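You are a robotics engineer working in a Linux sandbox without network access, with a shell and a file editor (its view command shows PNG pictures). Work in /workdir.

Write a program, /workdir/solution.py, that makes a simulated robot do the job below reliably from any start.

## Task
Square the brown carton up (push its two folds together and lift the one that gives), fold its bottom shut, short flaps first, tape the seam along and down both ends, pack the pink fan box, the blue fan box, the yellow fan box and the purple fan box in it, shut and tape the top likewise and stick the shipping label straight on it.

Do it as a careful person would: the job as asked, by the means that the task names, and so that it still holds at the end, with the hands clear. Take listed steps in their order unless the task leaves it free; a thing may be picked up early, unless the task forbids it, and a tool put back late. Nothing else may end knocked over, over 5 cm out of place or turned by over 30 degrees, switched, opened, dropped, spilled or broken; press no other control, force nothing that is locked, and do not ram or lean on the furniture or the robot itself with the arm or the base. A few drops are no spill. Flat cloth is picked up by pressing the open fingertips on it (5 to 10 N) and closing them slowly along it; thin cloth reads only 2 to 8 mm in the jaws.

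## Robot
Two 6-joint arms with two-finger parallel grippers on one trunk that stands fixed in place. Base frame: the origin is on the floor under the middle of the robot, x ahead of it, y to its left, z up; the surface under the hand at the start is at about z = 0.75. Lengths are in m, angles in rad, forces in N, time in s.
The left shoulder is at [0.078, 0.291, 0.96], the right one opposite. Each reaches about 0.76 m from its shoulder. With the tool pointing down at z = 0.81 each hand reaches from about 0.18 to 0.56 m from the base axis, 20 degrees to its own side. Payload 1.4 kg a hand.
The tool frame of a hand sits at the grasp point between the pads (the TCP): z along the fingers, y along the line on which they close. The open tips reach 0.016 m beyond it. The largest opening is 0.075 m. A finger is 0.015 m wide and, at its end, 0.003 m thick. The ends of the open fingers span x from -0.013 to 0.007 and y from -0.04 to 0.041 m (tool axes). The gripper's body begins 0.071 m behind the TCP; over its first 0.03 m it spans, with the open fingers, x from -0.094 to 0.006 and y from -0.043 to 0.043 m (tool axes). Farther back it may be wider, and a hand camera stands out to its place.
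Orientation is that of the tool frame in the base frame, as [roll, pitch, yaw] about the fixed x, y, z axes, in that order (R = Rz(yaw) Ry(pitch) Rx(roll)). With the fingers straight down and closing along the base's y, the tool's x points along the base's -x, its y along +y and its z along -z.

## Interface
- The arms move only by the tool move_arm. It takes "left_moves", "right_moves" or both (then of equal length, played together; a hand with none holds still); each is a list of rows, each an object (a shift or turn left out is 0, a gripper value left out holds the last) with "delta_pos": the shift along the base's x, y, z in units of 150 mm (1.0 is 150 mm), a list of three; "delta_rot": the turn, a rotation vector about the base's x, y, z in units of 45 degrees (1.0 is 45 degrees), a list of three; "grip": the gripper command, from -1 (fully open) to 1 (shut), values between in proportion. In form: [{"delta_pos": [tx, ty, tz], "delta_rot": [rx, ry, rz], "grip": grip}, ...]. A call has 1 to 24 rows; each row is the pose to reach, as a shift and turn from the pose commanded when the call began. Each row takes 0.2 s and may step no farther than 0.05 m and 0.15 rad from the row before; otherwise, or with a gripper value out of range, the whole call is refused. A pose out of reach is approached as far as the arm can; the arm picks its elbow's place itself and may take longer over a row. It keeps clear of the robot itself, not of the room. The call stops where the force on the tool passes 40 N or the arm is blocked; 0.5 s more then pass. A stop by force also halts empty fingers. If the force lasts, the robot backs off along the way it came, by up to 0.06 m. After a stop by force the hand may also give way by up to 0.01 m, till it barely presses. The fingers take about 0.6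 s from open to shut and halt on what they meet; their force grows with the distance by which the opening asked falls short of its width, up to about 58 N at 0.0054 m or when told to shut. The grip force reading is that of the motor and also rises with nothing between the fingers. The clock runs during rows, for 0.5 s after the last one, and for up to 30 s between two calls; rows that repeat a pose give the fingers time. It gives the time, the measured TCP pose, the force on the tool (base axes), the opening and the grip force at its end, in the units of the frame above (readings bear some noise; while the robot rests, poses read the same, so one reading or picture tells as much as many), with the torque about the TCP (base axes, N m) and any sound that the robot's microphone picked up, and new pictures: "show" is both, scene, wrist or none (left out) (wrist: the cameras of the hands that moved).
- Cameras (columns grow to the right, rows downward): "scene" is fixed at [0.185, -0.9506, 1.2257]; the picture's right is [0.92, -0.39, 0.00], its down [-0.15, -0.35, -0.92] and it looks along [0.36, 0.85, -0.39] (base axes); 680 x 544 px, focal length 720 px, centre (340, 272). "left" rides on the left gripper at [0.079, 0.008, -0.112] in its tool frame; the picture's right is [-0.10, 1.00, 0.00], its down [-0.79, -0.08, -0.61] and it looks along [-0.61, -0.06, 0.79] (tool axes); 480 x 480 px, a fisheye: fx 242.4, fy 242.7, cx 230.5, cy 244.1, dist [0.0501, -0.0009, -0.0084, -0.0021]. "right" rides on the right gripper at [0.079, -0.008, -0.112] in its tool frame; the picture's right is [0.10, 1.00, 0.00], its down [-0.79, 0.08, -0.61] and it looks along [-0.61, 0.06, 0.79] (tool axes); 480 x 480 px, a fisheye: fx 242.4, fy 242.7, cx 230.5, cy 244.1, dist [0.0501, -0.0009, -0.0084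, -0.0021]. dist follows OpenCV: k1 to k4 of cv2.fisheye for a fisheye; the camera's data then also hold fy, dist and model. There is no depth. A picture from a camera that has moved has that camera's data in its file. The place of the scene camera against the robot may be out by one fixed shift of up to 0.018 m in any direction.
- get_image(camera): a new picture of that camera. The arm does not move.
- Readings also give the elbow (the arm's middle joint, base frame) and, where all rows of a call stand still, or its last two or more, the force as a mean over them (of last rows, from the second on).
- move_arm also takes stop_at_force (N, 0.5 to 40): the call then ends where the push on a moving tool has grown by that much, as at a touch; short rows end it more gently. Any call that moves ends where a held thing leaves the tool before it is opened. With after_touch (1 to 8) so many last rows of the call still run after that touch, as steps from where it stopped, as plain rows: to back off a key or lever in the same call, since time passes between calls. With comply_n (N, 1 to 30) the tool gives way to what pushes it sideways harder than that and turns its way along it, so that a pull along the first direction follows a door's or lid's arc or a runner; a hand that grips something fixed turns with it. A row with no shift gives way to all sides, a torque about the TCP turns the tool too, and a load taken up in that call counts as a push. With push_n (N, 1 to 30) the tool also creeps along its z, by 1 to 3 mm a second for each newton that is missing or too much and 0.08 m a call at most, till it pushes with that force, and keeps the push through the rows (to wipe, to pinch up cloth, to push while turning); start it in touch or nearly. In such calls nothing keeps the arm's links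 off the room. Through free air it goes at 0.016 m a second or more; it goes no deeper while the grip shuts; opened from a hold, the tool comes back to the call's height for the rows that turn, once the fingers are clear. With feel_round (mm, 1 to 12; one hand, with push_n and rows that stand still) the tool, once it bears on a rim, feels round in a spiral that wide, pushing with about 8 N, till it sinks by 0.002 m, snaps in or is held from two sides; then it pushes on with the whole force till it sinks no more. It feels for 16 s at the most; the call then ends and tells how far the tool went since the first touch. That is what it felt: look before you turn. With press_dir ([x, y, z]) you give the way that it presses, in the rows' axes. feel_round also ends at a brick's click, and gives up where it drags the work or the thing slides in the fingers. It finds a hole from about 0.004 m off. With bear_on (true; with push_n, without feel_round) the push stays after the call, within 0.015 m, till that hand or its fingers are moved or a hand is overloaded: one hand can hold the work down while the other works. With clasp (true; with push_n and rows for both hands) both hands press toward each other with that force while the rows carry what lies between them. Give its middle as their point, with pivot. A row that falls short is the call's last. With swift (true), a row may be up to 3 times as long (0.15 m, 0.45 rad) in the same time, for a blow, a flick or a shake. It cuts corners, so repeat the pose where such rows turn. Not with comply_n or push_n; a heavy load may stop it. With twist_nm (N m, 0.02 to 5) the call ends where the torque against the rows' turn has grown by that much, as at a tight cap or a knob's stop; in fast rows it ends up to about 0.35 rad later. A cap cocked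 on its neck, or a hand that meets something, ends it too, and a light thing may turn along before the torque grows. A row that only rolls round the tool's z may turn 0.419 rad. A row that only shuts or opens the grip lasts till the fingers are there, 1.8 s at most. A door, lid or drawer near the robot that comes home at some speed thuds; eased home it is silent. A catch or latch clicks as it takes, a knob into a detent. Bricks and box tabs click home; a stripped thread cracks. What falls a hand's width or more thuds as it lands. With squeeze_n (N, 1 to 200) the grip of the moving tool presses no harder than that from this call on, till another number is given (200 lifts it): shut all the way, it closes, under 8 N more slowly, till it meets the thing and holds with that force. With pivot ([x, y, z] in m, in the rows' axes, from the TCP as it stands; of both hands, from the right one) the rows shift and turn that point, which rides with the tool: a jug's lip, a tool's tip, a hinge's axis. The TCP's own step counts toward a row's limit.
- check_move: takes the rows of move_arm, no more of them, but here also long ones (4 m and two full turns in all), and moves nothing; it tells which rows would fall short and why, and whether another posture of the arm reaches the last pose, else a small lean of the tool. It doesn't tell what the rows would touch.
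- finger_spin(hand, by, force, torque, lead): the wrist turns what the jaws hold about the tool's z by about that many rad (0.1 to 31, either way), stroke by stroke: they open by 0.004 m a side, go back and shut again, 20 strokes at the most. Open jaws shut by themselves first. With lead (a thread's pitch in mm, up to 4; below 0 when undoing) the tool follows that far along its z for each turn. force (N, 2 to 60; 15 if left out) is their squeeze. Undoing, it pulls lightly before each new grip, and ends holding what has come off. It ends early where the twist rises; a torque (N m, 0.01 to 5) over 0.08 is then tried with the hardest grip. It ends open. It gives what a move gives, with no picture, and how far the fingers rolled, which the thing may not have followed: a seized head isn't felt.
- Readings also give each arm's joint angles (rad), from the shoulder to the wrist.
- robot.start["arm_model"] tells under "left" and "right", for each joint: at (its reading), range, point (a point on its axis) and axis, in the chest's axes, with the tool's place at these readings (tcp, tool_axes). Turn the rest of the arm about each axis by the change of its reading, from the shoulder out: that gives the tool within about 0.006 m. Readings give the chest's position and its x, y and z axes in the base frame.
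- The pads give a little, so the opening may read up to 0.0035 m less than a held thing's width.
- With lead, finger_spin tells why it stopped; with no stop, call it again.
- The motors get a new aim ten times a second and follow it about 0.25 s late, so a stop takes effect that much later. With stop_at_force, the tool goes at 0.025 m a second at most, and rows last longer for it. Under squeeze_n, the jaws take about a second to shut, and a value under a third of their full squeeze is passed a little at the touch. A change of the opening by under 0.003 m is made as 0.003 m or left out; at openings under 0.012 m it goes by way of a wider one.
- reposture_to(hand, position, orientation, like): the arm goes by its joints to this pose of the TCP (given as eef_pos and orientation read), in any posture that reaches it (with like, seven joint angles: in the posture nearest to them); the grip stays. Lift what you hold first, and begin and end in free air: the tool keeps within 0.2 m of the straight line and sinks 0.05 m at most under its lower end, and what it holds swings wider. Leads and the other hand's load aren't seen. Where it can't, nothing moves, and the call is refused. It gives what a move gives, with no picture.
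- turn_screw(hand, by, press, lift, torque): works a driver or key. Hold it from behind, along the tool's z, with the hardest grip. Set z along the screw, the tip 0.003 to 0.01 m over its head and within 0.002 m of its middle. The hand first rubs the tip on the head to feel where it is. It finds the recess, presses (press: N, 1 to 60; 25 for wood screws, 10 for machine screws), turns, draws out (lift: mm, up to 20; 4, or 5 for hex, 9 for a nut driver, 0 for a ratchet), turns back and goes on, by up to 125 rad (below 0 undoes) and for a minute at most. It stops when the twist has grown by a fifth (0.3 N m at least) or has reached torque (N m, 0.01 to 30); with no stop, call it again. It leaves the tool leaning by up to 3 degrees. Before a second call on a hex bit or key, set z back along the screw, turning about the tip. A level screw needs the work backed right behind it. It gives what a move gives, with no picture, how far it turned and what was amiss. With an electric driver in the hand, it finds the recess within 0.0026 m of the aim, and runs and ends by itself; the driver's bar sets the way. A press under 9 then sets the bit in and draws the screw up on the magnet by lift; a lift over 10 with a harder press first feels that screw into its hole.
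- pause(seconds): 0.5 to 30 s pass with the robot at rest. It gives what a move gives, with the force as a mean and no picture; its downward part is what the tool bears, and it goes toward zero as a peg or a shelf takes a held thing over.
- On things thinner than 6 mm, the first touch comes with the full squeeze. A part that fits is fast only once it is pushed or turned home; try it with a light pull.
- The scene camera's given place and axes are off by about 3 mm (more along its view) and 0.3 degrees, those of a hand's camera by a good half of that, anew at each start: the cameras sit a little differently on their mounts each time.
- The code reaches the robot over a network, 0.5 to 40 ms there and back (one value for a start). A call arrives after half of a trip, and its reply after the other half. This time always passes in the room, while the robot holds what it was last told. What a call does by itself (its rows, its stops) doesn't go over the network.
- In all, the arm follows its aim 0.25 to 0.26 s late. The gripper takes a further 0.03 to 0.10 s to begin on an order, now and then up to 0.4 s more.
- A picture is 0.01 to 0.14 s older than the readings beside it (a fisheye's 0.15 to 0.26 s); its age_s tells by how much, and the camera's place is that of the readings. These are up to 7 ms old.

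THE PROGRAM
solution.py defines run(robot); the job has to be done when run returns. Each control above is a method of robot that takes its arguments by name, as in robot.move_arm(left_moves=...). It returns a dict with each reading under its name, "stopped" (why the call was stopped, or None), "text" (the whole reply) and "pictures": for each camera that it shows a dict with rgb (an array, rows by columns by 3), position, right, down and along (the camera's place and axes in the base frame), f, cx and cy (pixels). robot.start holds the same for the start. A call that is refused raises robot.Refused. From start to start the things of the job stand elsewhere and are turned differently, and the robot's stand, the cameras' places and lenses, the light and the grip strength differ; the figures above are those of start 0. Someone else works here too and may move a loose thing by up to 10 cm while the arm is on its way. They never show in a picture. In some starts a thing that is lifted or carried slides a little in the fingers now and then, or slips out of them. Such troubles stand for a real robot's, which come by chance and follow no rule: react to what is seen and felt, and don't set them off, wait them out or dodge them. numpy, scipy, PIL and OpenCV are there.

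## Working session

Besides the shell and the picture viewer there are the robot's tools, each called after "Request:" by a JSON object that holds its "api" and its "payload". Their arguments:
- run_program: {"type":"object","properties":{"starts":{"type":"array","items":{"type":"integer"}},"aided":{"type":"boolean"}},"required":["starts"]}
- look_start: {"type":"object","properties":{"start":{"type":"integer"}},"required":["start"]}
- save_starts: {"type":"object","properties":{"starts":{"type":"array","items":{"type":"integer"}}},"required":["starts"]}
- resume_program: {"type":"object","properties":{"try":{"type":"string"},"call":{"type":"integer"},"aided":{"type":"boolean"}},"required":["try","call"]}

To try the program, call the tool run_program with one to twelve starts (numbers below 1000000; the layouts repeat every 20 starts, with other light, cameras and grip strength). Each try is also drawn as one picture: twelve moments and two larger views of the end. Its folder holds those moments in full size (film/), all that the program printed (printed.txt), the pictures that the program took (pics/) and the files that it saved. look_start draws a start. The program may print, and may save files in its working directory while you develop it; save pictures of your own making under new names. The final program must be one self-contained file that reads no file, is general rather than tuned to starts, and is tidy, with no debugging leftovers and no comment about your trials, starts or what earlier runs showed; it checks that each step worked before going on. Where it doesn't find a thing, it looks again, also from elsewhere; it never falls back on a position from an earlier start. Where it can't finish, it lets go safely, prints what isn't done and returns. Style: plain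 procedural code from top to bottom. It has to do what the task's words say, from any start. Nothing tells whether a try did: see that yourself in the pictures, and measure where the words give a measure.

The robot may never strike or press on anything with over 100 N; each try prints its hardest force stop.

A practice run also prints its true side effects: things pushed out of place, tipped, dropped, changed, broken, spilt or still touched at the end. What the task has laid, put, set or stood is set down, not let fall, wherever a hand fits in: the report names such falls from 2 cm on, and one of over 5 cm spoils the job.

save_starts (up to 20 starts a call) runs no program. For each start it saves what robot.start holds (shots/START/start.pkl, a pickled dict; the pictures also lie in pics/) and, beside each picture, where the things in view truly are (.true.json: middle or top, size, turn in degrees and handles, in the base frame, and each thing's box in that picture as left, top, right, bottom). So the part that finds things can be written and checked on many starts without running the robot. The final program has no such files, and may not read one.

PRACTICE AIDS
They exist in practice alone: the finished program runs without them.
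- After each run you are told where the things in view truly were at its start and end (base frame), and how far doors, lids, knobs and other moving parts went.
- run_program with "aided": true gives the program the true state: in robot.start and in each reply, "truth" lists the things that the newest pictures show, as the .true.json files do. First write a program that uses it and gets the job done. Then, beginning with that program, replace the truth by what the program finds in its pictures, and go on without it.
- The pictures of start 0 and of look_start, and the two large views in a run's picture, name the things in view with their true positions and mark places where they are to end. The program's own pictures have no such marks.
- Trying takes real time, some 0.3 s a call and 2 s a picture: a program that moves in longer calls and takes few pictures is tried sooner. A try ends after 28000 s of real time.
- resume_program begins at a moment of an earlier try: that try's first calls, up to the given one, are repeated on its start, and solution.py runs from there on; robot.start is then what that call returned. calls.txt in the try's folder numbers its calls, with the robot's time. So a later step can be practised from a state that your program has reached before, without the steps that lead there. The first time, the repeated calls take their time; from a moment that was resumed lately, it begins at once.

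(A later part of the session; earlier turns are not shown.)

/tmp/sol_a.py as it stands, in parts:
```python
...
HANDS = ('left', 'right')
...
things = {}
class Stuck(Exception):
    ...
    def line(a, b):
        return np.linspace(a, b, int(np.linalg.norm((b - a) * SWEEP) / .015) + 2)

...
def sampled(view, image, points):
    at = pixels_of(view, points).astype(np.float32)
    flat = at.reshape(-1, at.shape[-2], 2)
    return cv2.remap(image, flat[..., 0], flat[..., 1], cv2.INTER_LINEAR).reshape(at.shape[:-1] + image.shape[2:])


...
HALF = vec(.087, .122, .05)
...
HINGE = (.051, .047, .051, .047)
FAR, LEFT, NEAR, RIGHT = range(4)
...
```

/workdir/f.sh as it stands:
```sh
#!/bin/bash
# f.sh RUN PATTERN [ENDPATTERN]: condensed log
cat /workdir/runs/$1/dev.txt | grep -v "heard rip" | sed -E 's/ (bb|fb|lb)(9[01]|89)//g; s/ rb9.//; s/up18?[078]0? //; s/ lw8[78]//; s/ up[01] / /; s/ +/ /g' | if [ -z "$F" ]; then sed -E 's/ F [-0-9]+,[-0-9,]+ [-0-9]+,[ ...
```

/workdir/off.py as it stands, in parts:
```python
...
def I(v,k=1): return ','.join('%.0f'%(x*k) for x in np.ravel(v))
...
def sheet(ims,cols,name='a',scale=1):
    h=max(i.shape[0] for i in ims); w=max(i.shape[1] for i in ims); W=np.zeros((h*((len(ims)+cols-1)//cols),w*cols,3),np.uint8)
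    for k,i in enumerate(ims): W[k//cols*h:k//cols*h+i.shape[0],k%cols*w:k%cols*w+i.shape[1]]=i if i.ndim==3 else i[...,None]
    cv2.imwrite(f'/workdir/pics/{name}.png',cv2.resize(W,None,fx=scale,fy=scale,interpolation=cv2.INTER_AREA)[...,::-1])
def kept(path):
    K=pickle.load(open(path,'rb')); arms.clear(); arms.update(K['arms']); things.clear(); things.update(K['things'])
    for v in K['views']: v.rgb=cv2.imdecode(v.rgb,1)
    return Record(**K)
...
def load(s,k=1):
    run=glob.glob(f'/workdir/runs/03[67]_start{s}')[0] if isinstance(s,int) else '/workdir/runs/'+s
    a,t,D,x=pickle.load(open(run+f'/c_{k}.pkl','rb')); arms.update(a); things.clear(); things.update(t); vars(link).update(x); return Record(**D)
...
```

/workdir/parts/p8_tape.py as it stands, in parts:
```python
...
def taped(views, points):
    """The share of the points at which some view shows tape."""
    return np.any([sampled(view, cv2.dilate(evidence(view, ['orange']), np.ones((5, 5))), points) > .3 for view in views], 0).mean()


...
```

```bash
cd /workdir; grep -n "def true_gun" -A16 parts/*.py | cut -d- -f3- | head -60; grep -n "def lag" -A16 parts/*.py | cut -d- -f3- | head -30; cat off.py
```

```text
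parts/dev.py:57:def true_gun():
    t = DEV.T.get('red tape gun')
    if not t or t['call'] != DEV.calls or not arms['right'].load: return ''
    at, R = load_pose('right')
    return 'h' + I(R.T @ (np.array(t['handles'][0]) + DEV.gauge - at) - HANDLE_AT, 1000)

def true_gun():
    t = DEV.T.get('red tape gun')
    if not t or t['call'] != DEV.calls or not arms['right'].load: return ''
    at, R = load_pose('right')
    return 'h' + I(R.T @ (np.array(t['handles'][0]) + DEV.gauge - at) - HANDLE_AT, 1000)
"""offline helpers: from off import *"""
import glob,pickle,sys,time
for _f in sorted(glob.glob('/workdir/parts/p*.py')): exec(compile(open(_f).read(),_f,'exec'))
np.set_printoptions(precision=3,suppress=True,linewidth=200)
def I(v,k=1): return ','.join('%.0f'%(x*k) for x in np.ravel(v))
def old_views(run):
    L=pickle.load(open(f'/workdir/runs/{run}/log.pkl','rb')); connect(Record(start=L[0])); V=[]; T={}
    for r in L:
        for t in r.get('truth',[]): T[t['name']]=t
        for h in HANDS:
            if h in r.get('pictures',{}): link.reply=r; V.append(newest_view(h))
    return V,T
def outline(im,view,b,col=(255,0,255),k=1):
    c,R,h=b
    for ax in range(3):
        for s,t in product((-1,1),(-1,1)):
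            P=np.roll(np.c_[np.linspace(-1,1,12),np.full(12,s),np.full(12,t)],ax,1)*h@R.T+c
            cv2.polylines(im,[((pixels_of(view,P)+.5)*k*16-8).astype(np.int32)],False,col,1,cv2.LINE_AA,4)
def sheet(ims,cols,name='a',scale=1):
    h=max(i.shape[0] for i in ims); w=max(i.shape[1] for i in ims); W=np.zeros((h*((len(ims)+cols-1)//cols),w*cols,3),np.uint8)
    for k,i in enumerate(ims): W[k//cols*h:k//cols*h+i.shape[0],k%cols*w:k%cols*w+i.shape[1]]=i if i.ndim==3 else i[...,None]
    cv2.imwrite(f'/workdir/pics/{name}.png',cv2.resize(W,None,fx=scale,fy=scale,interpolation=cv2.INTER_AREA)[...,::-1])
def kept(path):
    K=pickle.load(open(path,'rb')); arms.clear(); arms.update(K['arms']); things.clear(); things.update(K['things'])
    for v in K['views']: v.rgb=cv2.imdecode(v.rgb,1)
    return Record(**K)
def keep(*a): pass
def say(*a): print(*a)
note=say
def surveyed(s): return kept(glob.glob(f'/workdir/runs/03[67]_start{s}/k*survey.pkl')[0])
def top_view(views,z,x0=.1,x1=.95,y0=-.85,y1=.55,cell=.004):
    g=np.stack(np.meshgrid(np.arange(x1,x0,-cell),np.arange(y1,y0,-cell),[z],indexing='ij'),-1)[:,:,0]
    A=np.array([np.where(sampled(v,np.float32(~hidden(v)),g)[...,None]>.9,sampled(v,v.rgb,g),np.nan) for v in views])
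    import warnings; warnings.simplefilter('ignore')
    return np.nan_to_num(np.nanmedian(A,0)).astype(np.uint8)
def load(s,k=1):
    run=glob.glob(f'/workdir/runs/03[67]_start{s}')[0] if isinstance(s,int) else '/workdir/runs/'+s
    a,t,D,x=pickle.load(open(run+f'/c_{k}.pkl','rb')); arms.update(a); things.clear(); things.update(t); vars(link).update(x); return Record(**D)
def plan_picture(k=330,extra=(),title=''):
    W=np.full((int(.85*k),int(1.25*k),3),255,np.uint8)
    def P(p): return (int((.48-p[1])*k),int((.9-p[0])*k))
    col=dict(pink=(255,100,160),blue=(0,0,255),yellow=(200,180,0),purple=(140,0,200),carton=(160,100,0),gun=(255,0,0),label=(0,140,140))
    def draw(b,c): cv2.polylines(W,[cv2.convexHull(np.array([P(p) for p in corners_of(b)]))],True,c,1)
    for n,t in things.items():
        for b in t.blocks: draw(b,col.get(n,(130,130,130)))
    for b in extra: draw(b,(0,190,0))
    draw(FIXED[0],(0,0,0)); t=things['table']; cv2.polylines(W,[np.array([P((t.near,-1)),P((t.near,t.left)),P((1,t.left))])],False,(0,120,0),1)
    for h in HANDS: cv2.circle(W,P(SHOULDER[h]),int(.52*k),(215,215,215),1)
    cv2.putText(W,str(title),(5,20),0,.6,(0,0,0)); return W
def loadp(p):
    a,t,D,x=pickle.load(open(p,'rb')); arms.update(a); things.clear(); things.update(t); vars(link).update(x)
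```

```bash
cd /workdir; rm -f pics/a.png; cat > v.py <<'E'
from off import *
ims=[]
for run in sys.argv[1:]:
  for f in sorted(glob.glob(f'runs/{run}/k*taped.pkl'),key=lambda s:int(''.join(c for c in s.split('/')[-1] if c.isdigit()))):
    K=kept(f); c=things['carton']; end=K.extra[0] if hasattr(K,'extra') else None
    ex=[v for k,v in vars(K).items() if k not in('arms','things','views')]
    end=[e for e in ex if isinstance(e,(tuple,list))][0][0]
    side=np.sign((end[0]-c.at)@c.R[:,1])
    if len(K.views)>2 and side>0: continue
    v=K.views[-1]
    g=np.stack(np.meshgrid(np.arange(-.05,.05,.0007),[side*(HALF[1]+.001)],HINGE[FAR]-np.arange(-.02,.11,.0007),indexing='ij'),-1)[:,0].transpose(1,0,2)
    im=sampled(v,v.rgb,c.at+g@c.R.T).astype(np.uint8).copy()
    for d in (0,.02,.04,.06): cv2.line(im,(0,int((d+.02)/.0007)),(12,int((d+.02)/.0007)),(0,0,255))
    cv2.putText(im,run[-3:]+('L' if side>0 else 'R')+f.split('/')[-1][1:5],(2,180),0,.4,(255,255,255)); ims.append(im)
sheet(ims,11)
E
python3 v.py 069_start120 069_start121 069_start126 069_start129 069_start124 068_start128 068_start130 068_start133 068_start137 2>&1 | tail -3
```

```text
    end=[e for e in ex if isinstance(e,(tuple,list))][0][0]
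        ~~~~~~~~~~~~~~~~~~~~~~~~~~~~~~~~~~~~~~~~~~~~~^^^
IndexError: list index out of range
```

View /workdir/pics/a.png

```text
The path /workdir/pics/a.png does not exist. Please provide a valid path.
```

```bash
cd /workdir; cat parts/dev.py
```

```text
import pickle, os, traceback, time, copy
np.set_printoptions(precision=3, suppress=True, linewidth=200)
DEV = Record(calls=0, log=[], T={}, gauge=np.zeros(3), step='', kept=0)
def I(v, k=1): return ','.join('%.0f' % (x * k) for x in np.ravel(v))
def say(*a):
    with open('dev.txt', 'a') as f: print('#%d' % DEV.calls, *a, file=f)
def variant(): return int(os.getcwd().split('start')[-1].split('_')[0]) // 20
class Spy:
    def __init__(s, r): s.r = r; s.start = r.start; s.Refused = r.Refused
    def __getattr__(s, n):
        def f(**k):
            r = getattr(s.r, n)(**k); DEV.calls += 1
            for t in r.get('truth', []) or []: DEV.T[t['name'].replace('brown carton ', '')] = dict(t, call=DEV.calls)
            DEV.log.append({a: b for a, b in r.items() if a != 'pictures'} | {'call': DEV.calls, 'step': DEV.step})
            if r.get('stopped'): say('STOP', r['stopped'][:150])
            if r.get('heard'): say('heard', r['heard'])
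            for l in r.get('text', '').split('\n'):
                if 'out of reach' in l or 'leant' in l: say('!!', l[:12], l[-90:])
            return r
        return f
def keep(tag, views, extra=None):
    V = [Record(**{k: cv2.imencode('.png', x)[1] if k == 'rgb' else x for k, x in vars(v).items() if k not in ('colour', 'share', 'trust', 'hidden')}) for v in views]
    pickle.dump(dict(views=V, arms=arms, things=things, T=DEV.T, gauge=DEV.gauge, extra=extra, call=DEV.calls), open('k%04d_%s.pkl' % (DEV.calls, tag), 'wb'))
def true_carton(T=None):
    T = T or DEV.T
    if not all(n in T for n in ('left wall', 'right wall', 'back wall')): return None
    l, r = np.array(T['left wall']['centre']), np.array(T['right wall']['centre']); y = unit(l - r)
    ax = -np.array(T['left wall']['axis']); x = unit(ax - y * (ax @ y))
    return (l + r) / 2 + DEV.gauge, np.column_stack([x, y, np.cross(x, y)])
def note(*tag):
    c = true_carton(); T = DEV.T
    say(*tag, *(('C', I(c[0], 1000), 'y%.0f/%.0f up%.0f' % (heading(c[1][:, 1]) - 90, np.degrees(np.arcsin(c[1][2, 1])), np.degrees(np.arccos(np.clip(c[1][2, 0], -1, 1)))), '' if T['left wall']['call'] == T['right wall']['call'] == DEV.calls else 'old') if c else ()),
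        ' '.join('%s%.0f' % (''.join(w[0] for w in n.split()[:2]), t['now']) for n, t in sorted(T.items()) if 'now' in t and abs(t['now']) > 3.5 and ('flap' in n or n == 'left wall')),
        'F', I(link.reply['left_force']), I(link.reply['right_force']))
def where(e): return ' '.join('%s:%d' % (f.name, f.lineno) for f in traceback.extract_tb(e.__traceback__)[1:] if f.name not in ('succeeds', 'carry_out', 'attempts', 'best_of'))
def load_pose(hand):
    (p, R), grasp = pose(hand), arms[hand].load.grasp
    return p - R @ grasp[1].T @ grasp[0], R @ grasp[1].T
def run(robot):
    connect(Spy(robot)); names = [s[1].__name__ for s in STEPS]
    if RESUME:
        a, t, d, extra = pickle.load(open(f'/workdir/runs/{RESUME}/c_{FIRST}.pkl', 'rb')); arms.update(a); things.update(t); vars(DEV).update(d); DEV.log = []; vars(link).update(extra)
        for h in HANDS:
            vars(arms[h]).setdefault('taken', None); link.gun_home = link.gun_home or things['gun']
            if behind(h) > .007: say('REPLAY OFF', h, I(behind(h), 1000)); arms[h].goal[2].any() or resync(h)
    try:
        for k in range(FIRST, min(LAST + 1, len(STEPS)) + 1):
            pickle.dump((arms, things, {**vars(DEV), 'log': []}, {a: b for a, b in vars(link).items() if a not in ('robot', 'reply')}), open(f'c_{k}.pkl', 'wb'))
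            if k > min(LAST, len(STEPS) - 1): break
            DEV.step = names[k]; say('==', k, names[k], 't=%.0f' % link.reply['t'])
            if not carry_out(STEPS[k][1]) and names[k] != 'put_gun_back': say('FAIL'); break
        say('END t=%.0f' % link.reply['t'])
    except Exception as e:
        say('FAIL', type(e).__name__, e, where(e))
    pickle.dump(DEV.log, open('log.pkl', 'wb'))
def lag(*tag): note(*tag, *['d' + I(things['carton'].R.T @ (pose(h)[0] - arms[h].goal[0]), 1000) for h in HANDS])
def true_gun():
    t = DEV.T.get('red tape gun')
    if not t or t['call'] != DEV.calls or not arms['right'].load: return ''
    at, R = load_pose('right')
    return 'h' + I(R.T @ (np.array(t['handles'][0]) + DEV.gauge - at) - HANDLE_AT, 1000)
```

```bash
cd /workdir; rm -f pics/a.png; sed -i '/ex=\[v for/d; /end=\[e for e/d' v.py; python3 v.py 069_start120 069_start121 069_start126 069_start129 069_start124 068_start128 068_start130 068_start133 068_start137 2>&1 | tail -3
```

```text
(no output)
```

View /workdir/pics/a.png

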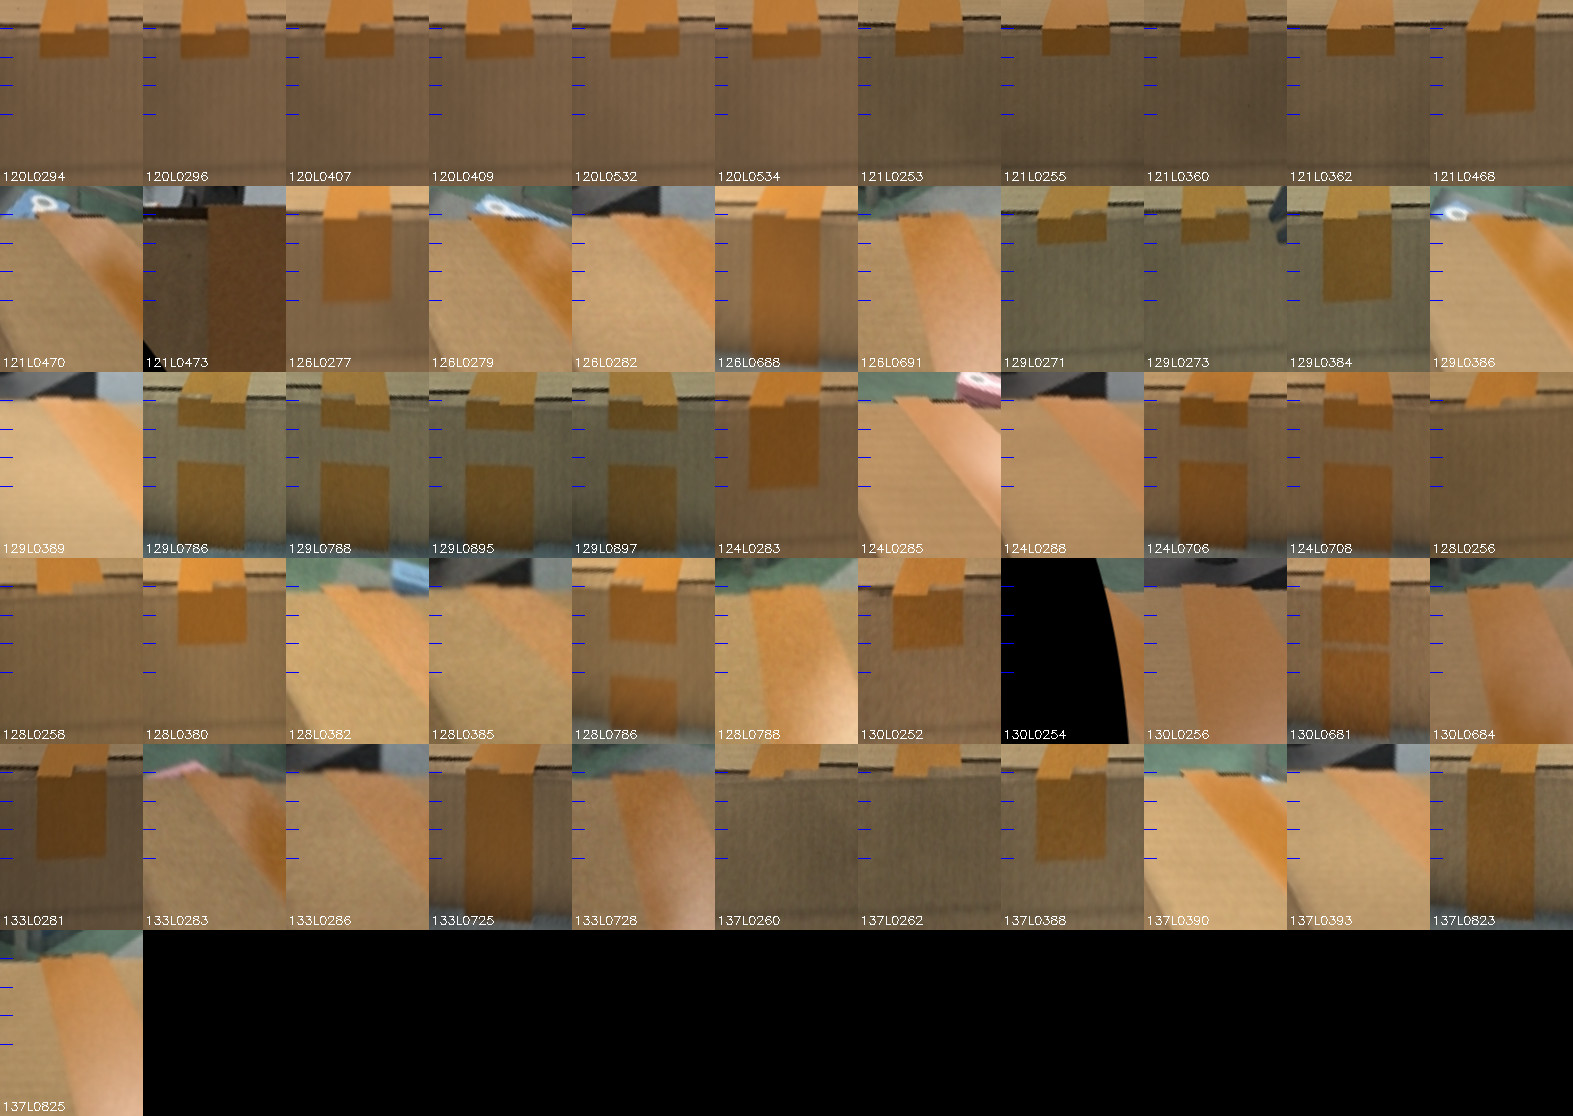

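```bash
cd /workdir; rm -f pics/a.png; sed -i 's/end=K.extra\[0\]/end=K.extra/; s/if len(K.views)>2 and side>0: continue/if side>0: continue/' v.py; python3 v.py 069_start121 069_start123 069_start126 069_start129 069_start124 068_start128 068_start130 068_start133 068_start137 068_start139 068_start136 068_start127 068_start134 2>&1 | tail -3; cp v.py ends.py; cat parts/p1_arm*.py
```

```text
# ---------------------------------------------------------------- the arms: kinematics and shape

SHOULDER = {'left': vec(.06, .3, .96), 'right': vec(.06, -.3, .96)}
UPPER, FORE, FORE_BEND, WRIST = .264, .2523, .2402, .0739
TIP = vec(-.001, 0, .016)
HAND = vec(.0442, 0, .1665) + TIP
LOW = vec(-2.5, -1.536, .035, -1.536, -1.536, -2.059)
HIGH = vec(2.5, 2.059, 3.054, 1.536, 1.536, 2.059)
STIFFNESS = vec(80, 80, 80, 10, 10, 10)
MOST_GIVE = .17
SWEEP = vec(.4, .4, .35, .25, .2, .12)
LENS = {hand: vec(.079, .008 * SIDE[hand], -.112) - TIP for hand in HANDS}
WIDEST = .075
APART = .035

FINGER = np.array([(x, thick / 2, z, thick / 2 + .001)
                   for z, back, thick in ((-.003, -.009, .004), (-.016, -.014, .008), (-.031, -.024, .011),
                                          (-.046, -.036, .015), (-.061, -.052, .019), (-.078, -.082, .022))
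                   for x in np.linspace(back, .008 - thick / 2, 2 + int(-back / .025))])
BODY = np.array([(x, y, -.098, .012) for x in (-.069, -.043, -.017) for y in (-.032, .032)]
                + [(-.043, 0, z, .031) for z in (-.121, -.151, -.1825)]
                + [(x, 0, -.134, .01) for x in (0, .025, .05)] + [(.089, 0, -.138, .022)])
FINGERTIPS = np.r_[np.tile(FINGER[:, 2] > -.02, 2), np.zeros(len(BODY) + 17, bool)]
BETWEEN_FINGERS = Record(balls=FINGER * [1, 0, 1, 1])
FIXED = [block([0, 0, .835], np.eye(3), [.33, .86, .07]), block([-.04, 0, 1.2], np.eye(3), [.08, .08, .8])]
TABLE_TOP = block([.6, 0, TABLE - .05], np.eye(3), [1, 3, .1])


def joints_for(hand, p, R):
    """Joint angles for one pose or a stack of poses, and the room (rad) left to the nearest limit."""
    w = p - R @ HAND - SHOULDER[hand]
    yaw = np.arctan2(w[..., 1], w[..., 0])
    c, s = np.cos(yaw)[..., None], np.sin(yaw)[..., None]
    out, side = c * R[..., 0, :] + s * R[..., 1, :], c * R[..., 1, :] - s * R[..., 0, :]
    dip = np.arctan2(-R[..., 2, 2], out[..., 2])
    off_axis = np.hypot(w[..., 0], w[..., 1])
    r = off_axis - .02 - WRIST * np.cos(dip)
    z = w[..., 2] + WRIST * np.sin(dip)
    d = np.hypot(r, z)
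    lift = np.pi / 2 - np.arctan2(z, r) - np.arccos(np.clip((UPPER ** 2 + d * d - FORE ** 2) / (2 * UPPER * d), -1, 1))
    elbow = np.pi + FORE_BEND - np.arccos(np.clip((UPPER ** 2 + FORE ** 2 - d * d) / (2 * UPPER * FORE), -1, 1))
    q = np.stack([yaw, lift, elbow, dip + np.pi / 2 - lift - elbow, np.arcsin(np.clip(side[..., 2], -1, 1)),
                  np.arctan2(side[..., 0], side[..., 1])], -1)
    return q, np.minimum(np.minimum(q - LOW, HIGH - q).min(-1), np.minimum(UPPER + FORE - d, off_axis - .09) * 10)


def hand_at(hand, q):
    """The pose for joint angles, and the Jacobian (rows: shift, turn)."""
    yaw, lift, elbow, pitch, swing, roll = q
    out, side = vec(np.cos(yaw), np.sin(yaw), 0), vec(-np.sin(yaw), np.cos(yaw), 0)
    angles = vec(lift, lift + elbow - FORE_BEND, lift + elbow + pitch, lift + elbow + pitch + np.pi / 2)[:, None]
    upper, fore, ahead, under = np.sin(angles) * out + np.cos(angles) * UP
    joints = SHOULDER[hand] + np.cumsum([NONE, .02 * out, UPPER * upper, FORE * fore, WRIST * ahead, NONE], axis=0)
    z = np.cos(swing) * ahead + np.sin(swing) * side
    across = np.cos(swing) * side - np.sin(swing) * ahead
    R = np.array([np.cos(roll) * under + np.sin(roll) * across, np.cos(roll) * across - np.sin(roll) * under, z]).T
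    p = joints[-1] + R @ HAND
    axes = np.array([UP, side, side, side, -under, z])
    return p, R, np.vstack([np.cross(axes, p - joints).T, axes.T])


def own_weight(q):
    """The torque that the arm's weight puts on each joint."""
    lift, elbow, pitch, swing = q[1:5]
    ahead = lift + elbow + pitch
    wrist = (.855 + .574 * np.cos(swing)) * np.sin(ahead)
    fore = wrist + 4.54 * np.sin(lift + elbow - FORE_BEND)
    return vec(0, fore + 7.46 * np.sin(lift), fore, wrist, .574 * np.sin(swing) * np.cos(ahead), 0)


def error_terms(torque):
    """What the joint readings miss grows with these terms: an offset, flex and backlash."""
    return np.array([np.ones(6), torque, np.tanh(torque / .2)])


def arm_shape(hand, q, opening, load=None):
    """Balls (x, y, z, radius) of the load, fingers, hand, forearm and upper arm for each row of joint angles."""
    yaw, lift, elbow, pitch, swing, roll = np.atleast_2d(q).T[:, :, None]
    out = np.cos(yaw) * [1, 0, 0] + np.sin(yaw) * [0, 1, 0]
    side = np.cos(yaw) * [0, 1, 0] - np.sin(yaw) * [1, 0, 0]

    def way(angle):
        return np.sin(angle) * out + np.cos(angle) * UP

    root = SHOULDER[hand] + .02 * out
    fore_end = root + UPPER * way(lift) + FORE * way(lift + elbow - FORE_BEND)
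    ahead, under = way(lift + elbow + pitch), way(lift + elbow + pitch + np.pi / 2)
    z = np.cos(swing) * ahead + np.sin(swing) * side
    across = np.cos(swing) * side - np.sin(swing) * ahead
    axes = np.stack([np.cos(roll) * under + np.sin(roll) * across, np.cos(roll) * across - np.sin(roll) * under, z], 1)
    own = np.vstack([np.zeros((0, 4)) if load is None else load.balls]
                    + [(FINGER + [0, opening / 2, 0, 0]) * [1, s, 1, 1] for s in (-1, 1)] + [BODY])
    wrist = fore_end + WRIST * ahead
    at = np.concatenate([wrist[:, None] + (own[:, :3] + HAND) @ axes,
                         np.stack([wrist - .05 * under, wrist - .04 * ahead - .02 * under, fore_end], 1),
                         fore_end[:, None] - np.linspace(.045, .245, 6)[:, None] * way(lift + elbow)[:, None],
                         root[:, None] + np.linspace(UPPER, 0, 7)[:, None] * way(lift)[:, None],
                         (root - .02 * out - .05 * UP)[:, None]], 1)
    radius = np.r_[own[:, 3], .033, .03, .037, [.033] * 6, [.038] * 7, .045]
    return np.concatenate([at, np.broadcast_to(radius[:, None], at.shape[:2] + (1,))], 2)


def gap_to_blocks(balls, blocks):
    gap = np.ones(balls.shape[:-2])
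    for centre, R, half in blocks:
        d = np.abs((balls[..., :3] - centre) @ R) - half
        outside = np.sqrt((np.maximum(d, 0) ** 2).sum(-1)) + np.minimum(d.max(-1), 0)
        gap = np.minimum(gap, (outside - balls[..., 3]).min(-1))
    return gap


def gap_between(a, b):
    square = ((a[..., :3] ** 2).sum(-1)[..., :, None] + (b[..., :3] ** 2).sum(-1)[..., None, :]
              - 2 * a[..., :3] @ np.swapaxes(b[..., :3], -1, -2))
    return (np.sqrt(np.maximum(square, 0)) - a[..., :, None, 3] - b[..., None, :, 3]).min((-1, -2))


def gap_to_robot(balls):
    """The gap between an arm and its own links or the trunk."""
    return np.min([gap_to_blocks(balls[:, :-2], FIXED), gap_between(balls[:, :-17], balls[:, -8:]),
                   gap_between(balls[:, :-24], balls[:, -14:-8]) + .01,
                   gap_between(balls[:, -18:-17], balls[:, -14:-8]) + .015], axis=0)


# ---------------------------------------------------------------- the arms: readings and moves

def reading(hand):
    R = Rotation.from_euler('xyz', link.reply[hand + '_orientation']).as_matrix()
    return np.array(link.reply[hand + '_eef_pos']), R


def strained(hand):
    """The joint angles as read, and the torques that the world puts on the joints."""
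    tcp, R = reading(hand)
    q = joints_for(hand, tcp + R @ TIP, R)[0]
    force = felt(hand)
    moment = link.reply[hand + '_moment'] - np.cross(R @ TIP, force)
    return q, hand_at(hand, q)[2].T @ np.r_[force, moment] * (np.linalg.norm(force) > 2)


def read_joints(hand):
    """The joint angles as read, and the terms of their error."""
    q, torque = strained(hand)
    return q, error_terms(own_weight(q) + torque)


def corrected(hand, q, terms):
    """The true pose for joint readings, and the Jacobian."""
    arm = arms[hand]
    p, R, J = hand_at(hand, q + (arm.errors * terms).sum(0))
    tilt = turned(arm.base[3:])
    return SHOULDER[hand] + arm.base[:3] + tilt @ (p - SHOULDER[hand]), tilt @ R, J


def pose(hand):
    return corrected(hand, *read_joints(hand))[:2]


def felt(hand):
    return np.array(link.reply[hand + '_force'], float)


def jaws(hand):
    return link.reply[hand + '_gripper_width']


def holds(hand, load):
    return .7 * load.width <= jaws(hand) < load.width + .006


def shape_now(hand):
    return arm_shape(hand, joints_for(hand, *pose(hand))[0], jaws(hand), arms[hand].load)


def resync(hand):
    """Works out what a hand is commanded to do from where it is and what it feels."""
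    arm = arms[hand]
    q, torque = strained(hand)
    p, R, _ = hand_at(hand, q - torque / STIFFNESS)
    force = -felt(hand) * torque.any() - (arm.load.weight if arm.load else 0) * UP
    arm.sent, arm.goal, arm.trim = (p - R @ TIP, R), (*pose(hand), force), NONE


def connect(robot):
    link.robot, link.reply = robot, robot.start
    things.clear()
    for hand in HANDS:
        arms[hand] = Record(errors=USUAL_ERRORS.copy(), base=USUAL_BASE, mount=np.zeros(6), load=None, taken=None)
        resync(hand)


def aim(hand, p, R, force):
    """The TCP pose to command so that the soft arm stands at a pose, bears its load and exerts a force."""
    arm = arms[hand]
    back = turned(-arm.base[3:])
    q = joints_for(hand, SHOULDER[hand] + back @ (p + arm.trim - SHOULDER[hand] - arm.base[:3]), back @ R)[0]
    wrench = np.r_[force, NONE]
    if arm.load:
        lift = arm.load.weight * UP
        wrench = np.r_[force + lift, np.cross(R @ arm.load.point, force) + np.cross(R @ arm.load.centre, lift)]
    torque = hand_at(hand, q)[2].T @ wrench
    torque = torque / max(1, abs(torque / STIFFNESS).max() / MOST_GIVE)
    q = q + torque / STIFFNESS - (arm.errors * error_terms(own_weight(q) - torque)).sum(0)
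    p, R, _ = hand_at(hand, np.clip(q, LOW + .01, HIGH - .01))
    return p - R @ TIP, R


def commanded_shape(hand, p, R, force=NONE):
    """The arm as it would stand if nothing held it back; the robot keeps these shapes of its arms apart."""
    tcp, R = aim(hand, p, R, force)
    return arm_shape(hand, joints_for(hand, tcp + R @ TIP, R)[0], .02)[0]


def presses(hand):
    return arms[hand].goal[2][2] < -10


def recover(halted, moved):
    """A stop slackens the arms. A hand that was only holding something down presses on it again."""
    pressing = {hand: arms[hand].goal for hand in halted if hand not in moved and presses(hand)}
    wait(1)
    for hand in halted:
        resync(hand)
    if pressing:
        move(.006, **pressing)


def send(goals, grip=None, show=None, **options):
    """Plays rows of (position, axes, force) for each hand. Tells whether they all ran."""
    count = len(next(iter(goals.values())))
    for first in range(0, count, 24):
        call, last = dict(options), {}
        for hand, rows in goals.items():
            p0, R0 = arms[hand].sent
            aims = [aim(hand, *row) for row in rows[first:first + 24]]
            jaw = {'grip': float(np.clip(1 - 2 * grip[hand] / WIDEST, -1, 1))} if hand in (grip or {}) else {}
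            call[hand + '_moves'] = [dict(jaw, delta_pos=((p - p0) / .15).tolist(),
                                          delta_rot=(turn_of(R @ R0.T) / (np.pi / 4)).tolist()) for p, R in aims]
            last[hand] = aims[-1], rows[first:first + 24][-1]
        if show and first + 24 >= count:
            call['show'] = show
        link.reply = link.robot.move_arm(**call)
        link.heard += link.reply.get('heard') or ''
        for hand in goals:
            arms[hand].sent, arms[hand].goal = last[hand]
        short = [line for line in link.reply['text'].split('\n') if 'out of reach' in line]
        halted = [hand for hand in HANDS if link.reply['stopped'] or any(line.startswith(hand) for line in short)]
        for hand in HANDS:
            if arms[hand].load and not holds(hand, arms[hand].load):
                arms[hand].load = None
                halted.append(hand)
        if halted:
            recover(halted, goals)
            return False
    return True


def blend(a, b, share):
    return a[0] + (b[0] - a[0]) * share, turned(turn_of(b[1] @ a[1].T) * share) @ a[1], a[2] + (b[2] - a[2]) * share


def stride(a, b, step):
    """The length of the row from one pose to the next, as a share of what is allowed."""
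    return max(np.linalg.norm(b[0] - a[0]) / step, np.linalg.norm(turn_of(b[1] @ a[1].T)) / min(.145, .03 + step * 3))


def move(step=.03, hold=0, grip=None, show=None, squeeze=None, **ways):
    """Moves the named hands together along straight lines through poses, each with an optional force to exert."""
    ways = {hand: way if isinstance(way, list) else [way] for hand, way in ways.items()}
    ways = {hand: [arms[hand].goal] + [(*goal, NONE)[:3] for goal in way] for hand, way in ways.items()}
    for hand, way in ways.items():
        if any(joints_for(hand, p, R)[1] < -.15 for p, R, _ in way[1:]):
            raise Stuck('the %s hand cannot reach that far' % hand)
    rows, sent = {hand: [] for hand in ways}, {hand: arms[hand].sent for hand in ways}
    for leg in range(len(next(iter(ways.values()))) - 1):
        count = 1
        while True:
            part = {hand: [blend(*way[leg:leg + 2], (i + 1) / count) for i in range(count)] for hand, way in ways.items()}
            aims = {hand: [aim(hand, *row) for row in [ways[hand][leg]] + part[hand]] for hand in ways}
            longest = max(stride(a, b, step) for line in aims.values() for a, b in zip(line, line[1:]))
            if longest <= 1 and all(stride(sent[hand], aims[hand][1], .049) <= 1 for hand in ways) or count > 200:
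                break
            count = max(count + 1, int(np.ceil(count * longest)))
        for hand in ways:
            rows[hand] += part[hand]
            sent[hand] = aims[hand][-1]
    rows = {hand: line + line[-1:] * hold for hand, line in rows.items()}
    return send(rows, grip, show, **({'squeeze_n': squeeze} if squeeze else {}))


def set_jaws(squeeze=None, **openings):
    return move(grip=openings, squeeze=squeeze, **{hand: arms[hand].goal for hand in openings})


def wait(seconds):
    link.reply = link.robot.pause(seconds=seconds)


def settle(*hands):
    """Makes up for what hands in free air have come to rest off their goals."""
    for _ in range(3):
        off = {hand: arms[hand].goal[0] - pose(hand)[0] for hand in hands}
        off = {hand: miss for hand, miss in off.items() if .0015 < np.linalg.norm(miss) < .02}
        if not off:
            return
        for hand in off:
            arms[hand].trim = np.clip(arms[hand].trim + off[hand] * .8, -.01, .01)
        move(**{hand: arms[hand].goal for hand in off})


def behind(hand):
    return np.linalg.norm(arms[hand].goal[0] - pose(hand)[0])


def route(hand, goal, blocks, opening):
    """A clear way to a pose as rows of joint angles, found by growing two random trees toward each other."""
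    ends = np.array([joints_for(hand, *end[:2])[0] for end in (arms[hand].goal, goal)])
    neighbour = shape_now(OTHER[hand])

    def gaps(q):
        balls = arm_shape(hand, q, opening, arms[hand].load or BETWEEN_FINGERS)
        wrist_out = np.sin(q[:, 1:4].cumsum(1) - [0, FORE_BEND, 0]) @ [UPPER, FORE, WRIST]
        return np.min([gap_to_blocks(balls, blocks + [TABLE_TOP]), gap_between(balls, neighbour) - .015,
                       gap_to_robot(balls) + .008, wrist_out - .07], axis=0)

    def line(a, b):
        return np.linspace(a, b, int(np.linalg.norm((b - a) * SWEEP) / .015) + 2)

    def clear(a, b):
        q = line(a, b)
        away = np.linalg.norm((q[:, None] - ends) * SWEEP, axis=2)
        return (gaps(q) > np.minimum(room, (at_ends + .15 * away).min(1) - .004)).all()

    at_ends, room = gaps(ends), .02
    if clear(*ends):
        return line(*ends)
    chance = np.random.default_rng(0)
    trees, found = [[[ends[0]]], [[ends[1]]]], []
    for n in range(2000):
        room = room if found else np.interp(n, [300, 1500], [.02, .004])
        mine, theirs = trees[n % 2], trees[1 - n % 2]
        way = mine[int(len(mine) * chance.random() ** 2)]
        q = way[-1] + (ends[1 - n % 2] - way[-1]) * chance.random() / 2
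        q = q + chance.normal(0, chance.choice([.02, .05, .09]), 6) / SWEEP
        q = np.clip(q, LOW + [0, 0, .5, .08, .15, .08], HIGH - [0, 0, .1, .08, .15, .08])
        if clear(way[-1], q):
            mine.append(way + [q])
            for rest in sorted(theirs, key=lambda other: np.linalg.norm((other[-1] - q) * SWEEP))[:3]:
                if clear(q, rest[-1]):
                    found.append((mine[-1] + rest[::-1])[::1 - 2 * (n % 2)])
        if len(found) > 12:
            break
    if not found:
        raise Stuck('there is no clear way for the %s hand' % hand)
    best = min(found, key=lambda way: np.linalg.norm(np.diff(way, axis=0) * SWEEP, axis=1).sum())
    return np.vstack([best[:1]] + [line(a, b)[1:] for a, b in zip(best, best[1:])])


def travel(hand, goal, opening=None, step=.04, blocks=None):
    """Takes a hand through free air to a pose, around all that is known to stand about. It halts if its load slips."""
    load = arms[hand].load
    for _ in attempts('move the %s arm' % hand, 3):
        q = route(hand, goal, obstacles() if blocks is None else blocks, max(jaws(hand), opening or 0))
        fine = [(*hand_at(hand, a + (b - a) * s)[:2], NONE) for a, b in zip(q, q[1:]) for s in (0, .33, .67)]
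        fine.append((*goal[:2], NONE))
        if arms[hand].goal[2].any():
            move(**{hand: arms[hand].goal[:2]})
        rows = fine[:1]
        for now, then in zip(fine[1:], fine[2:]):
            if stride(rows[-1], then, step) > .95:
                rows.append(now)
        if send({hand: rows + fine[-1:]}, None if opening is None else {hand: opening}):
            if load or behind(hand) < .02:
                return
            recover([hand], [hand])
        if arms[hand].load is not load:
            return


def option(hand, poses, blocks, opening=0., load=None, **details):
    """One way of using a hand: its poses, its balls in them, and the room (m) that they leave it."""
    q, room = joints_for(hand, np.array([p[0] for p in poses]), np.array([p[1] for p in poses]))
    choice = Record(hand=hand, poses=poses, opening=opening, room=(room.min() - .04) / 8, balls=None, bonus=0)
    vars(choice).update(details)
    if choice.room > 0:
        choice.balls = balls = arm_shape(hand, q, opening, load)
        choice.room = min(choice.room, gap_to_blocks(balls, blocks).min(), gap_to_blocks(balls[:, -30:], [TABLE_TOP]).min())
    if choice.room > 0:
        wrist = gap_to_blocks(balls[:, -17:-16], blocks + [TABLE_TOP]).min() - .015
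        choice.room = min(choice.room, wrist, gap_to_robot(balls).min())
    return choice


def merit(choice):
    return min(choice.room, .03) + choice.bonus


def ranked(choices):
    return sorted((choice for choice in choices if choice.room > 0), key=merit, reverse=True)


def pairings(lefts, rights, most=40):
    """Ways of using both hands at once that keep the arms apart."""
    pairs = []
    for left, right in product(ranked(lefts)[:most], ranked(rights)[:most]):
        both = min(len(left.poses), len(right.poses))
        apart = gap_between(left.balls[:both, -30:], right.balls[:both, -30:]).min() - APART
        pairs.append(Record(left=left, right=right, room=min(left.room, right.room, apart),
                            bonus=left.bonus + right.bonus + (min(left.room, .03) + min(right.room, .03)) / 10))
    return pairs


def best_of(choices, what):
    for choice in ranked(choices):
        return choice
    raise Stuck('there is no room to ' + what)
```

View /workdir/pics/a.png

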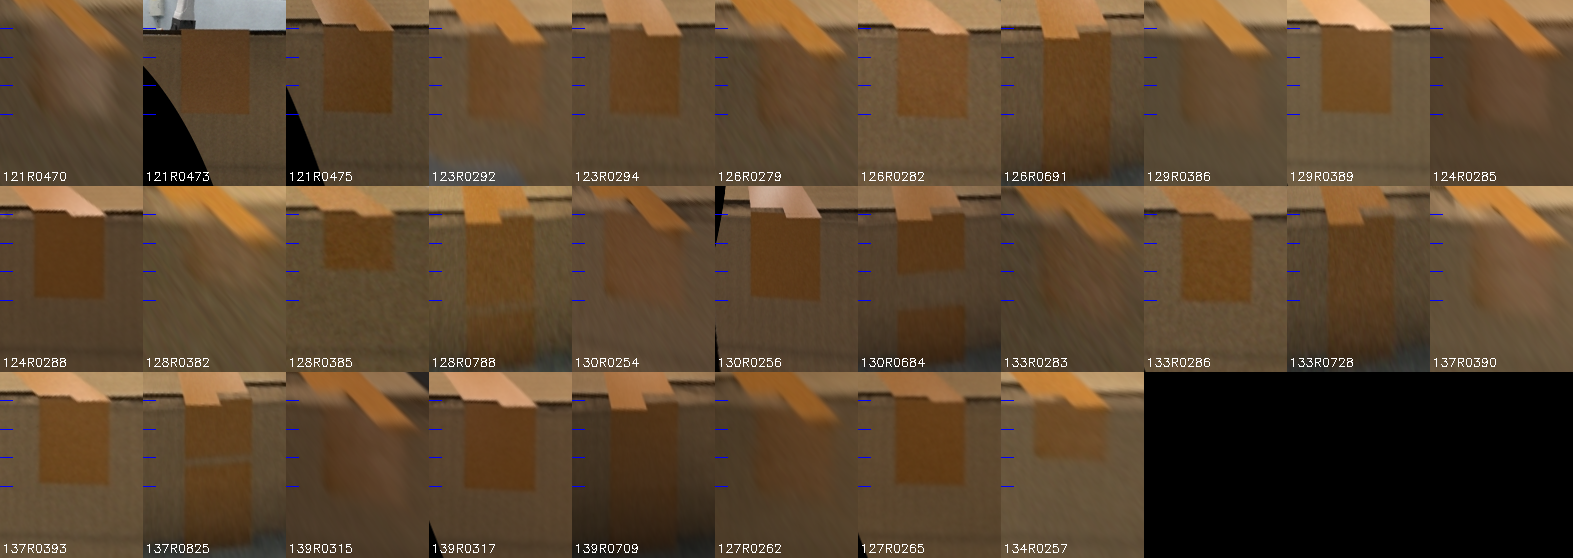

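```bash
cd /workdir; F=1 W=190 ./f.sh 069_start131 '== 7' 'TROUBLE' | head -30; echo; F=1 W=190 ./f.sh 069_start123 '== 12' 'TROUBLE' | head -20; echo;  F=1 W=190 ./f.sh 069_start124 'failed to tape' | head -30
```

```text
#245 == 7 seal t=461
#254 seen 392,-161,887 y37 s88 90,90,90,90 0.99 C 401,-163,886 y37/0 lb96 rb101 F 1,2,16 -1,0,-1
#257 again gun 1 0.81 -3,-5,1
#262 pick gun -1,1,-1 -1,0,0 39
#270 lean 14 11,-0,-0 0.99 h2,7,-4
#271 -136,-54,87,0,0 h3,7,-1 d13,-4,5 d-1,-1,0 C 401,-164,886 y37/0 lb96 rb101 F 0,1,16 2,-1,-4
#272 -136,-54,87,5,0 h3,8,-2 d13,-4,4 d-0,0,0 C 401,-163,886 y37/0 lb96 rb101 F -0,2,17 6,-4,-3
#273 -136,-10,87,4,0 h2,8,-1 d13,-4,4 d-1,-1,-6 C 401,-163,886 y37/0 lb96 rb101 F 0,2,16 2,-3,-7
#274 STOP stopped in row 21 (right hand): the arm was blocked; the commanded pose is now the measured one
#276 TROUBLE the gun is off its way seal:1856 tape_seam:1804 roll:1761

#649 == 12 seal t=1257
#657 seen 391,-86,803 y45 s92 90,90,90,90 0.99 C 394,-86,802 y-135/0 old bt90 ft90 lt90 rt91 F -0,1,18 0,0,0
#663 again gun 1 0.85 1,-0,1
#665 pick gun 1,-0,-0 -1,2,1 38
#673 lean 14 12,-1,0 0.98 h-4,3,0
#674 -136,-54,87,0,0 h-1,3,1 d9,1,3 d0,-11,11 C 394,-86,802 y-135/0 old bt90 ft90 lt90 rt91 F 1,2,17 -1,-1,-0
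#675 -136,-54,87,5,0 h-2,3,1 d7,1,3 d1,0,5 C 394,-86,802 y-135/0 old bt90 ft90 lt90 rt91 F -1,2,18 3,-2,-4
#676 TROUBLE the gun is off its way seal:1856 tape_seam:1801 roll:1761

#710 TROUBLE failed to tape the left end of the carton seal:1860 check_tape:1842
#726 seen 403,-163,803 y42 s92 90,90,99,90 0.88 C 412,-162,802 y-138/0 bt90 ft90 lt90 rt90 F -0,1,-0 -0,0,-0
#726 fold left (0.02, (25, 8), (-30, -36), -90) 85
#727 fold right (0.01, (42, 42), (-30, -30), 150) 68
#734 0 100 d1,-0,-4 d5,6,24 C 412,-162,802 y-138/0 bt90 ft90 lt90 rt90 F 0,-1,-1 -2,-2,8
#735 0 100 d1,-0,-3 d5,6,23 C 412,-162,802 y-138/0 bt90 ft90 lt90 rt90 F 1,-0,0 -1,-2,7
#736 0 100 d1,-0,-2 d5,6,24 C 412,-162,802 y-138/0 bt90 ft90 lt90 rt90 F 2,-0,0 -1,-2,8
#737 0 100 d2,-1,-0 d5,6,23 C 412,-162,802 y-138/0 bt90 ft90 lt90 rt90 F 2,-1,2 -2,-2,7
#738 0 100 d2,-1,-0 d5,6,24 C 412,-162,802 y-138/0 bt90 ft90 lt90 rt90 F 1,-0,2 -2,-2,8
#739 0 100 d-1,-0,1 d5,6,24 C 412,-162,802 y-138/0 bt90 ft90 lt90 rt90 F -1,-0,2 -2,-4,8
#740 0 100 d2,-1,2 d5,6,23 C 412,-162,802 y-138/0 bt90 ft90 lt90 rt90 F 2,-1,2 -2,-2,8
#742 0 100 d-2,-4,4 d-1,1,-1 C 412,-162,802 y-138/0 bt90 ft90 lt90 rt90 F 1,-1,16 -0,-0,-0
#743 0 100 d-0,-4,4 d-2,1,-1 C 412,-162,802 y-138/0 bt90 ft90 lt90 rt90 F 1,-1,16 -1,-1,0
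#744 0 100 d-1,-4,4 d-0,1,-0 C 412,-162,802 y-138/0 bt90 ft90 lt90 rt90 F 1,-1,16 -0,-1,1
#745 0 100 d-0,-4,4 d-0,1,0 C 412,-162,802 y-138/0 bt90 ft90 lt90 rt90 F 1,-1,16 0,1,-1
#746 0 100 d-3,-4,4 d-1,2,1 C 412,-162,802 y-138/0 bt90 ft90 lt90 rt90 F 1,-2,16 -2,1,1
#747 0 100 d-2,-3,3 d-0,0,1 C 412,-162,802 y-138/0 bt90 ft90 lt90 rt90 F -0,-1,15 -1,0,0
#748 0 100 d-1,-4,4 d-0,0,1 C 412,-162,802 y-138/0 bt90 ft90 lt90 rt90 F 1,-1,15 -0,0,0
#749 spread d6,3,-1 d-0,0,1 C 412,-162,802 y-138/0 bt90 ft90 lt90 rt90 F -0,1,6 -1,-0,1
#750 straddle d1,-1,4 d-0,0,1 C 412,-162,802 y-138/0 bt90 ft90 lt90 rt90 F 1,0,17 -1,-0,1
#751 alone d0,1,2 d0,2,-5 C 412,-162,802 y-138/0 bt90 ft90 lt90 rt90 F 0,1,15 -1,1,0
#760 seen 405,-163,803 y42 s92 90,90,90,90 0.89 C 412,-162,802 y-138/0 bt90 ft90 lt90 rt90 F 0,2,15 0,1,-0
#761 !! right hand o e arm can: row 8 (row 8: the arm would meet the other arm; short by 0.011 m and 0.105 rad)
#763 !! right hand o he arm can: row 2 (row 2: the arm would meet the other arm; short by 0.037 m and 0.07 rad)
#765 !! right hand o he arm can: row 2 (row 2: the arm would meet the other arm; short by 0.037 m and 0.07 rad)
#766 TROUBLE failed to move the right arm seal:1855 take_gun:1745 fetch:1075 travel:459
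#767 !! left hand ou e arm can: row 1 (row 1: the arm would meet the other arm; short by 0.005 m and 0.017 rad)
#769 !! left hand ou e arm can: row 1 (row 1: the arm would meet the other arm; short by 0.005 m and 0.017 rad)
#771 !! left hand ou e arm can: row 1 (row 1: the arm would meet the other arm; short by 0.013 m and 0.035 rad)
#787 seen 403,-163,803 y41 s92 92,90,99,90 0.88 C 412,-162,802 y-138/0 bt90 ft90 lt90 rt90 F 0,1,-0 0,0,-0
```

```bash
cd /workdir; cat > e1.py <<'E'
from off import *
run=sys.argv[1]; L=pickle.load(open(f'runs/{run}/log.pkl','rb'))
for r in L:
    if r['call'] in map(int,sys.argv[2:]):
        print(r['call'],r['stopped'],r.get('heard'))
        for h in HANDS: print('  ',h,I(r[h+'_eef_pos'],1000),np.array(r[h+'_joint angles']),r[h+'_force'],r[h+'_moment'],r[h+'_gripper_width'])
E
python3 e1.py 069_start131 273 274 275; python3 e1.py 069_start123 674 675 676; ls runs/069_start131 runs/069_start131/pics | tail -30 | tr '\n' ' '; sed -n 272,276p runs/069_start131/calls.txt | cut -c1-300
```

```text
273 None rip, rip
   left 387,-111,949 [ 0.89   0.625  0.     1.196  0.724  1.536 -0.021] [0.3, 2.3, 16.3] [-0.17, 0.03, 0.08] 0.0494
   right 489,-286,1137 [-0.234 -0.155  0.     1.97  -0.028  0.744 -0.302] [1.5, -3.2, -6.6] [-0.59, -0.48, -0.02] 0.0218
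274 stopped in row 21 (right hand): the arm was blocked; the commanded pose is now the measured one rip
   left 395,-117,959 [ 0.887  0.614  0.     1.19   0.688  1.543 -0.016] [0.2, -0.7, -0.1] [-0.05, -0.04, 0.03] 0.0494
   right 437,-219,1168 [ 0.042 -0.422  0.     2.072  0.073  1.056 -0.459] [0.0, 0.1, -0.7] [-0.01, 0.14, 0.0] 0.0218
275 None None
   left 392,-114,957 [ 0.887  0.614  0.     1.19   0.703  1.543 -0.016] [0.7, -0.7, 0.0] [-0.01, -0.06, 0.04] 0.0494
   right 437,-219,1168 [ 0.042 -0.422  0.     2.072  0.073  1.056 -0.461] [-0.2, 0.7, -0.6] [0.0, 0.1, -0.03] 0.0218
674 None None
   left 375,-57,871 [0.845 0.48  0.    1.745 0.298 1.574 0.037] [0.7, 1.6, 17.2] [-0.14, 0.1, 0.0] 0.0398
   right 519,-206,1004 [-0.042  0.143  0.     2.189 -0.497  0.749 -0.284] [-0.6, -0.6, -0.1] [-0.03, 0.36, 0.0] 0.0218
675 None rip
   left 375,-57,871 [0.846 0.48  0.    1.745 0.298 1.574 0.037] [-1.3, 1.6, 18.0] [-0.15, 0.12, 0.01] 0.0398
   right 511,-195,998 [-0.024  0.141  0.     2.199 -0.482  0.73  -0.265] [2.9, -2.3, -4.2] [-0.28, -0.72, -0.03] 0.0218
676 None None
   left 374,-57,872 [0.846 0.478 0.    1.745 0.302 1.574 0.037] [-1.2, 2.5, 20.5] [-0.17, 0.09, -0.13] 0.0398
   right 509,-200,1003 [-0.024  0.113  0.     2.119 -0.258  0.763 -0.328] [5.1, -1.4, -10.5] [-0.33, -0.88, 0.31] 0.0218
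470_right.json 470_right.png 498_right.json 498_right.png 500_right.json 500_right.png 502_right.json 502_right.png 504_right.json 504_right.png 510_right.json 510_right.png 523_right.json 523_right.png 535_right.json 535_right.png 547_right.json 547_right.png 561_right.json 561_right.png 584_right.json 584_right.png 587_left.json 587_left.png 589_right.json 589_right.png 591_left.json 591_left.png 593_right.json 593_right.png 272 509.2 s move_arm
273 511.1 s move_arm
274 516.4 s move_arm
275 517.9 s pause
276 522.9 s move_arm
```

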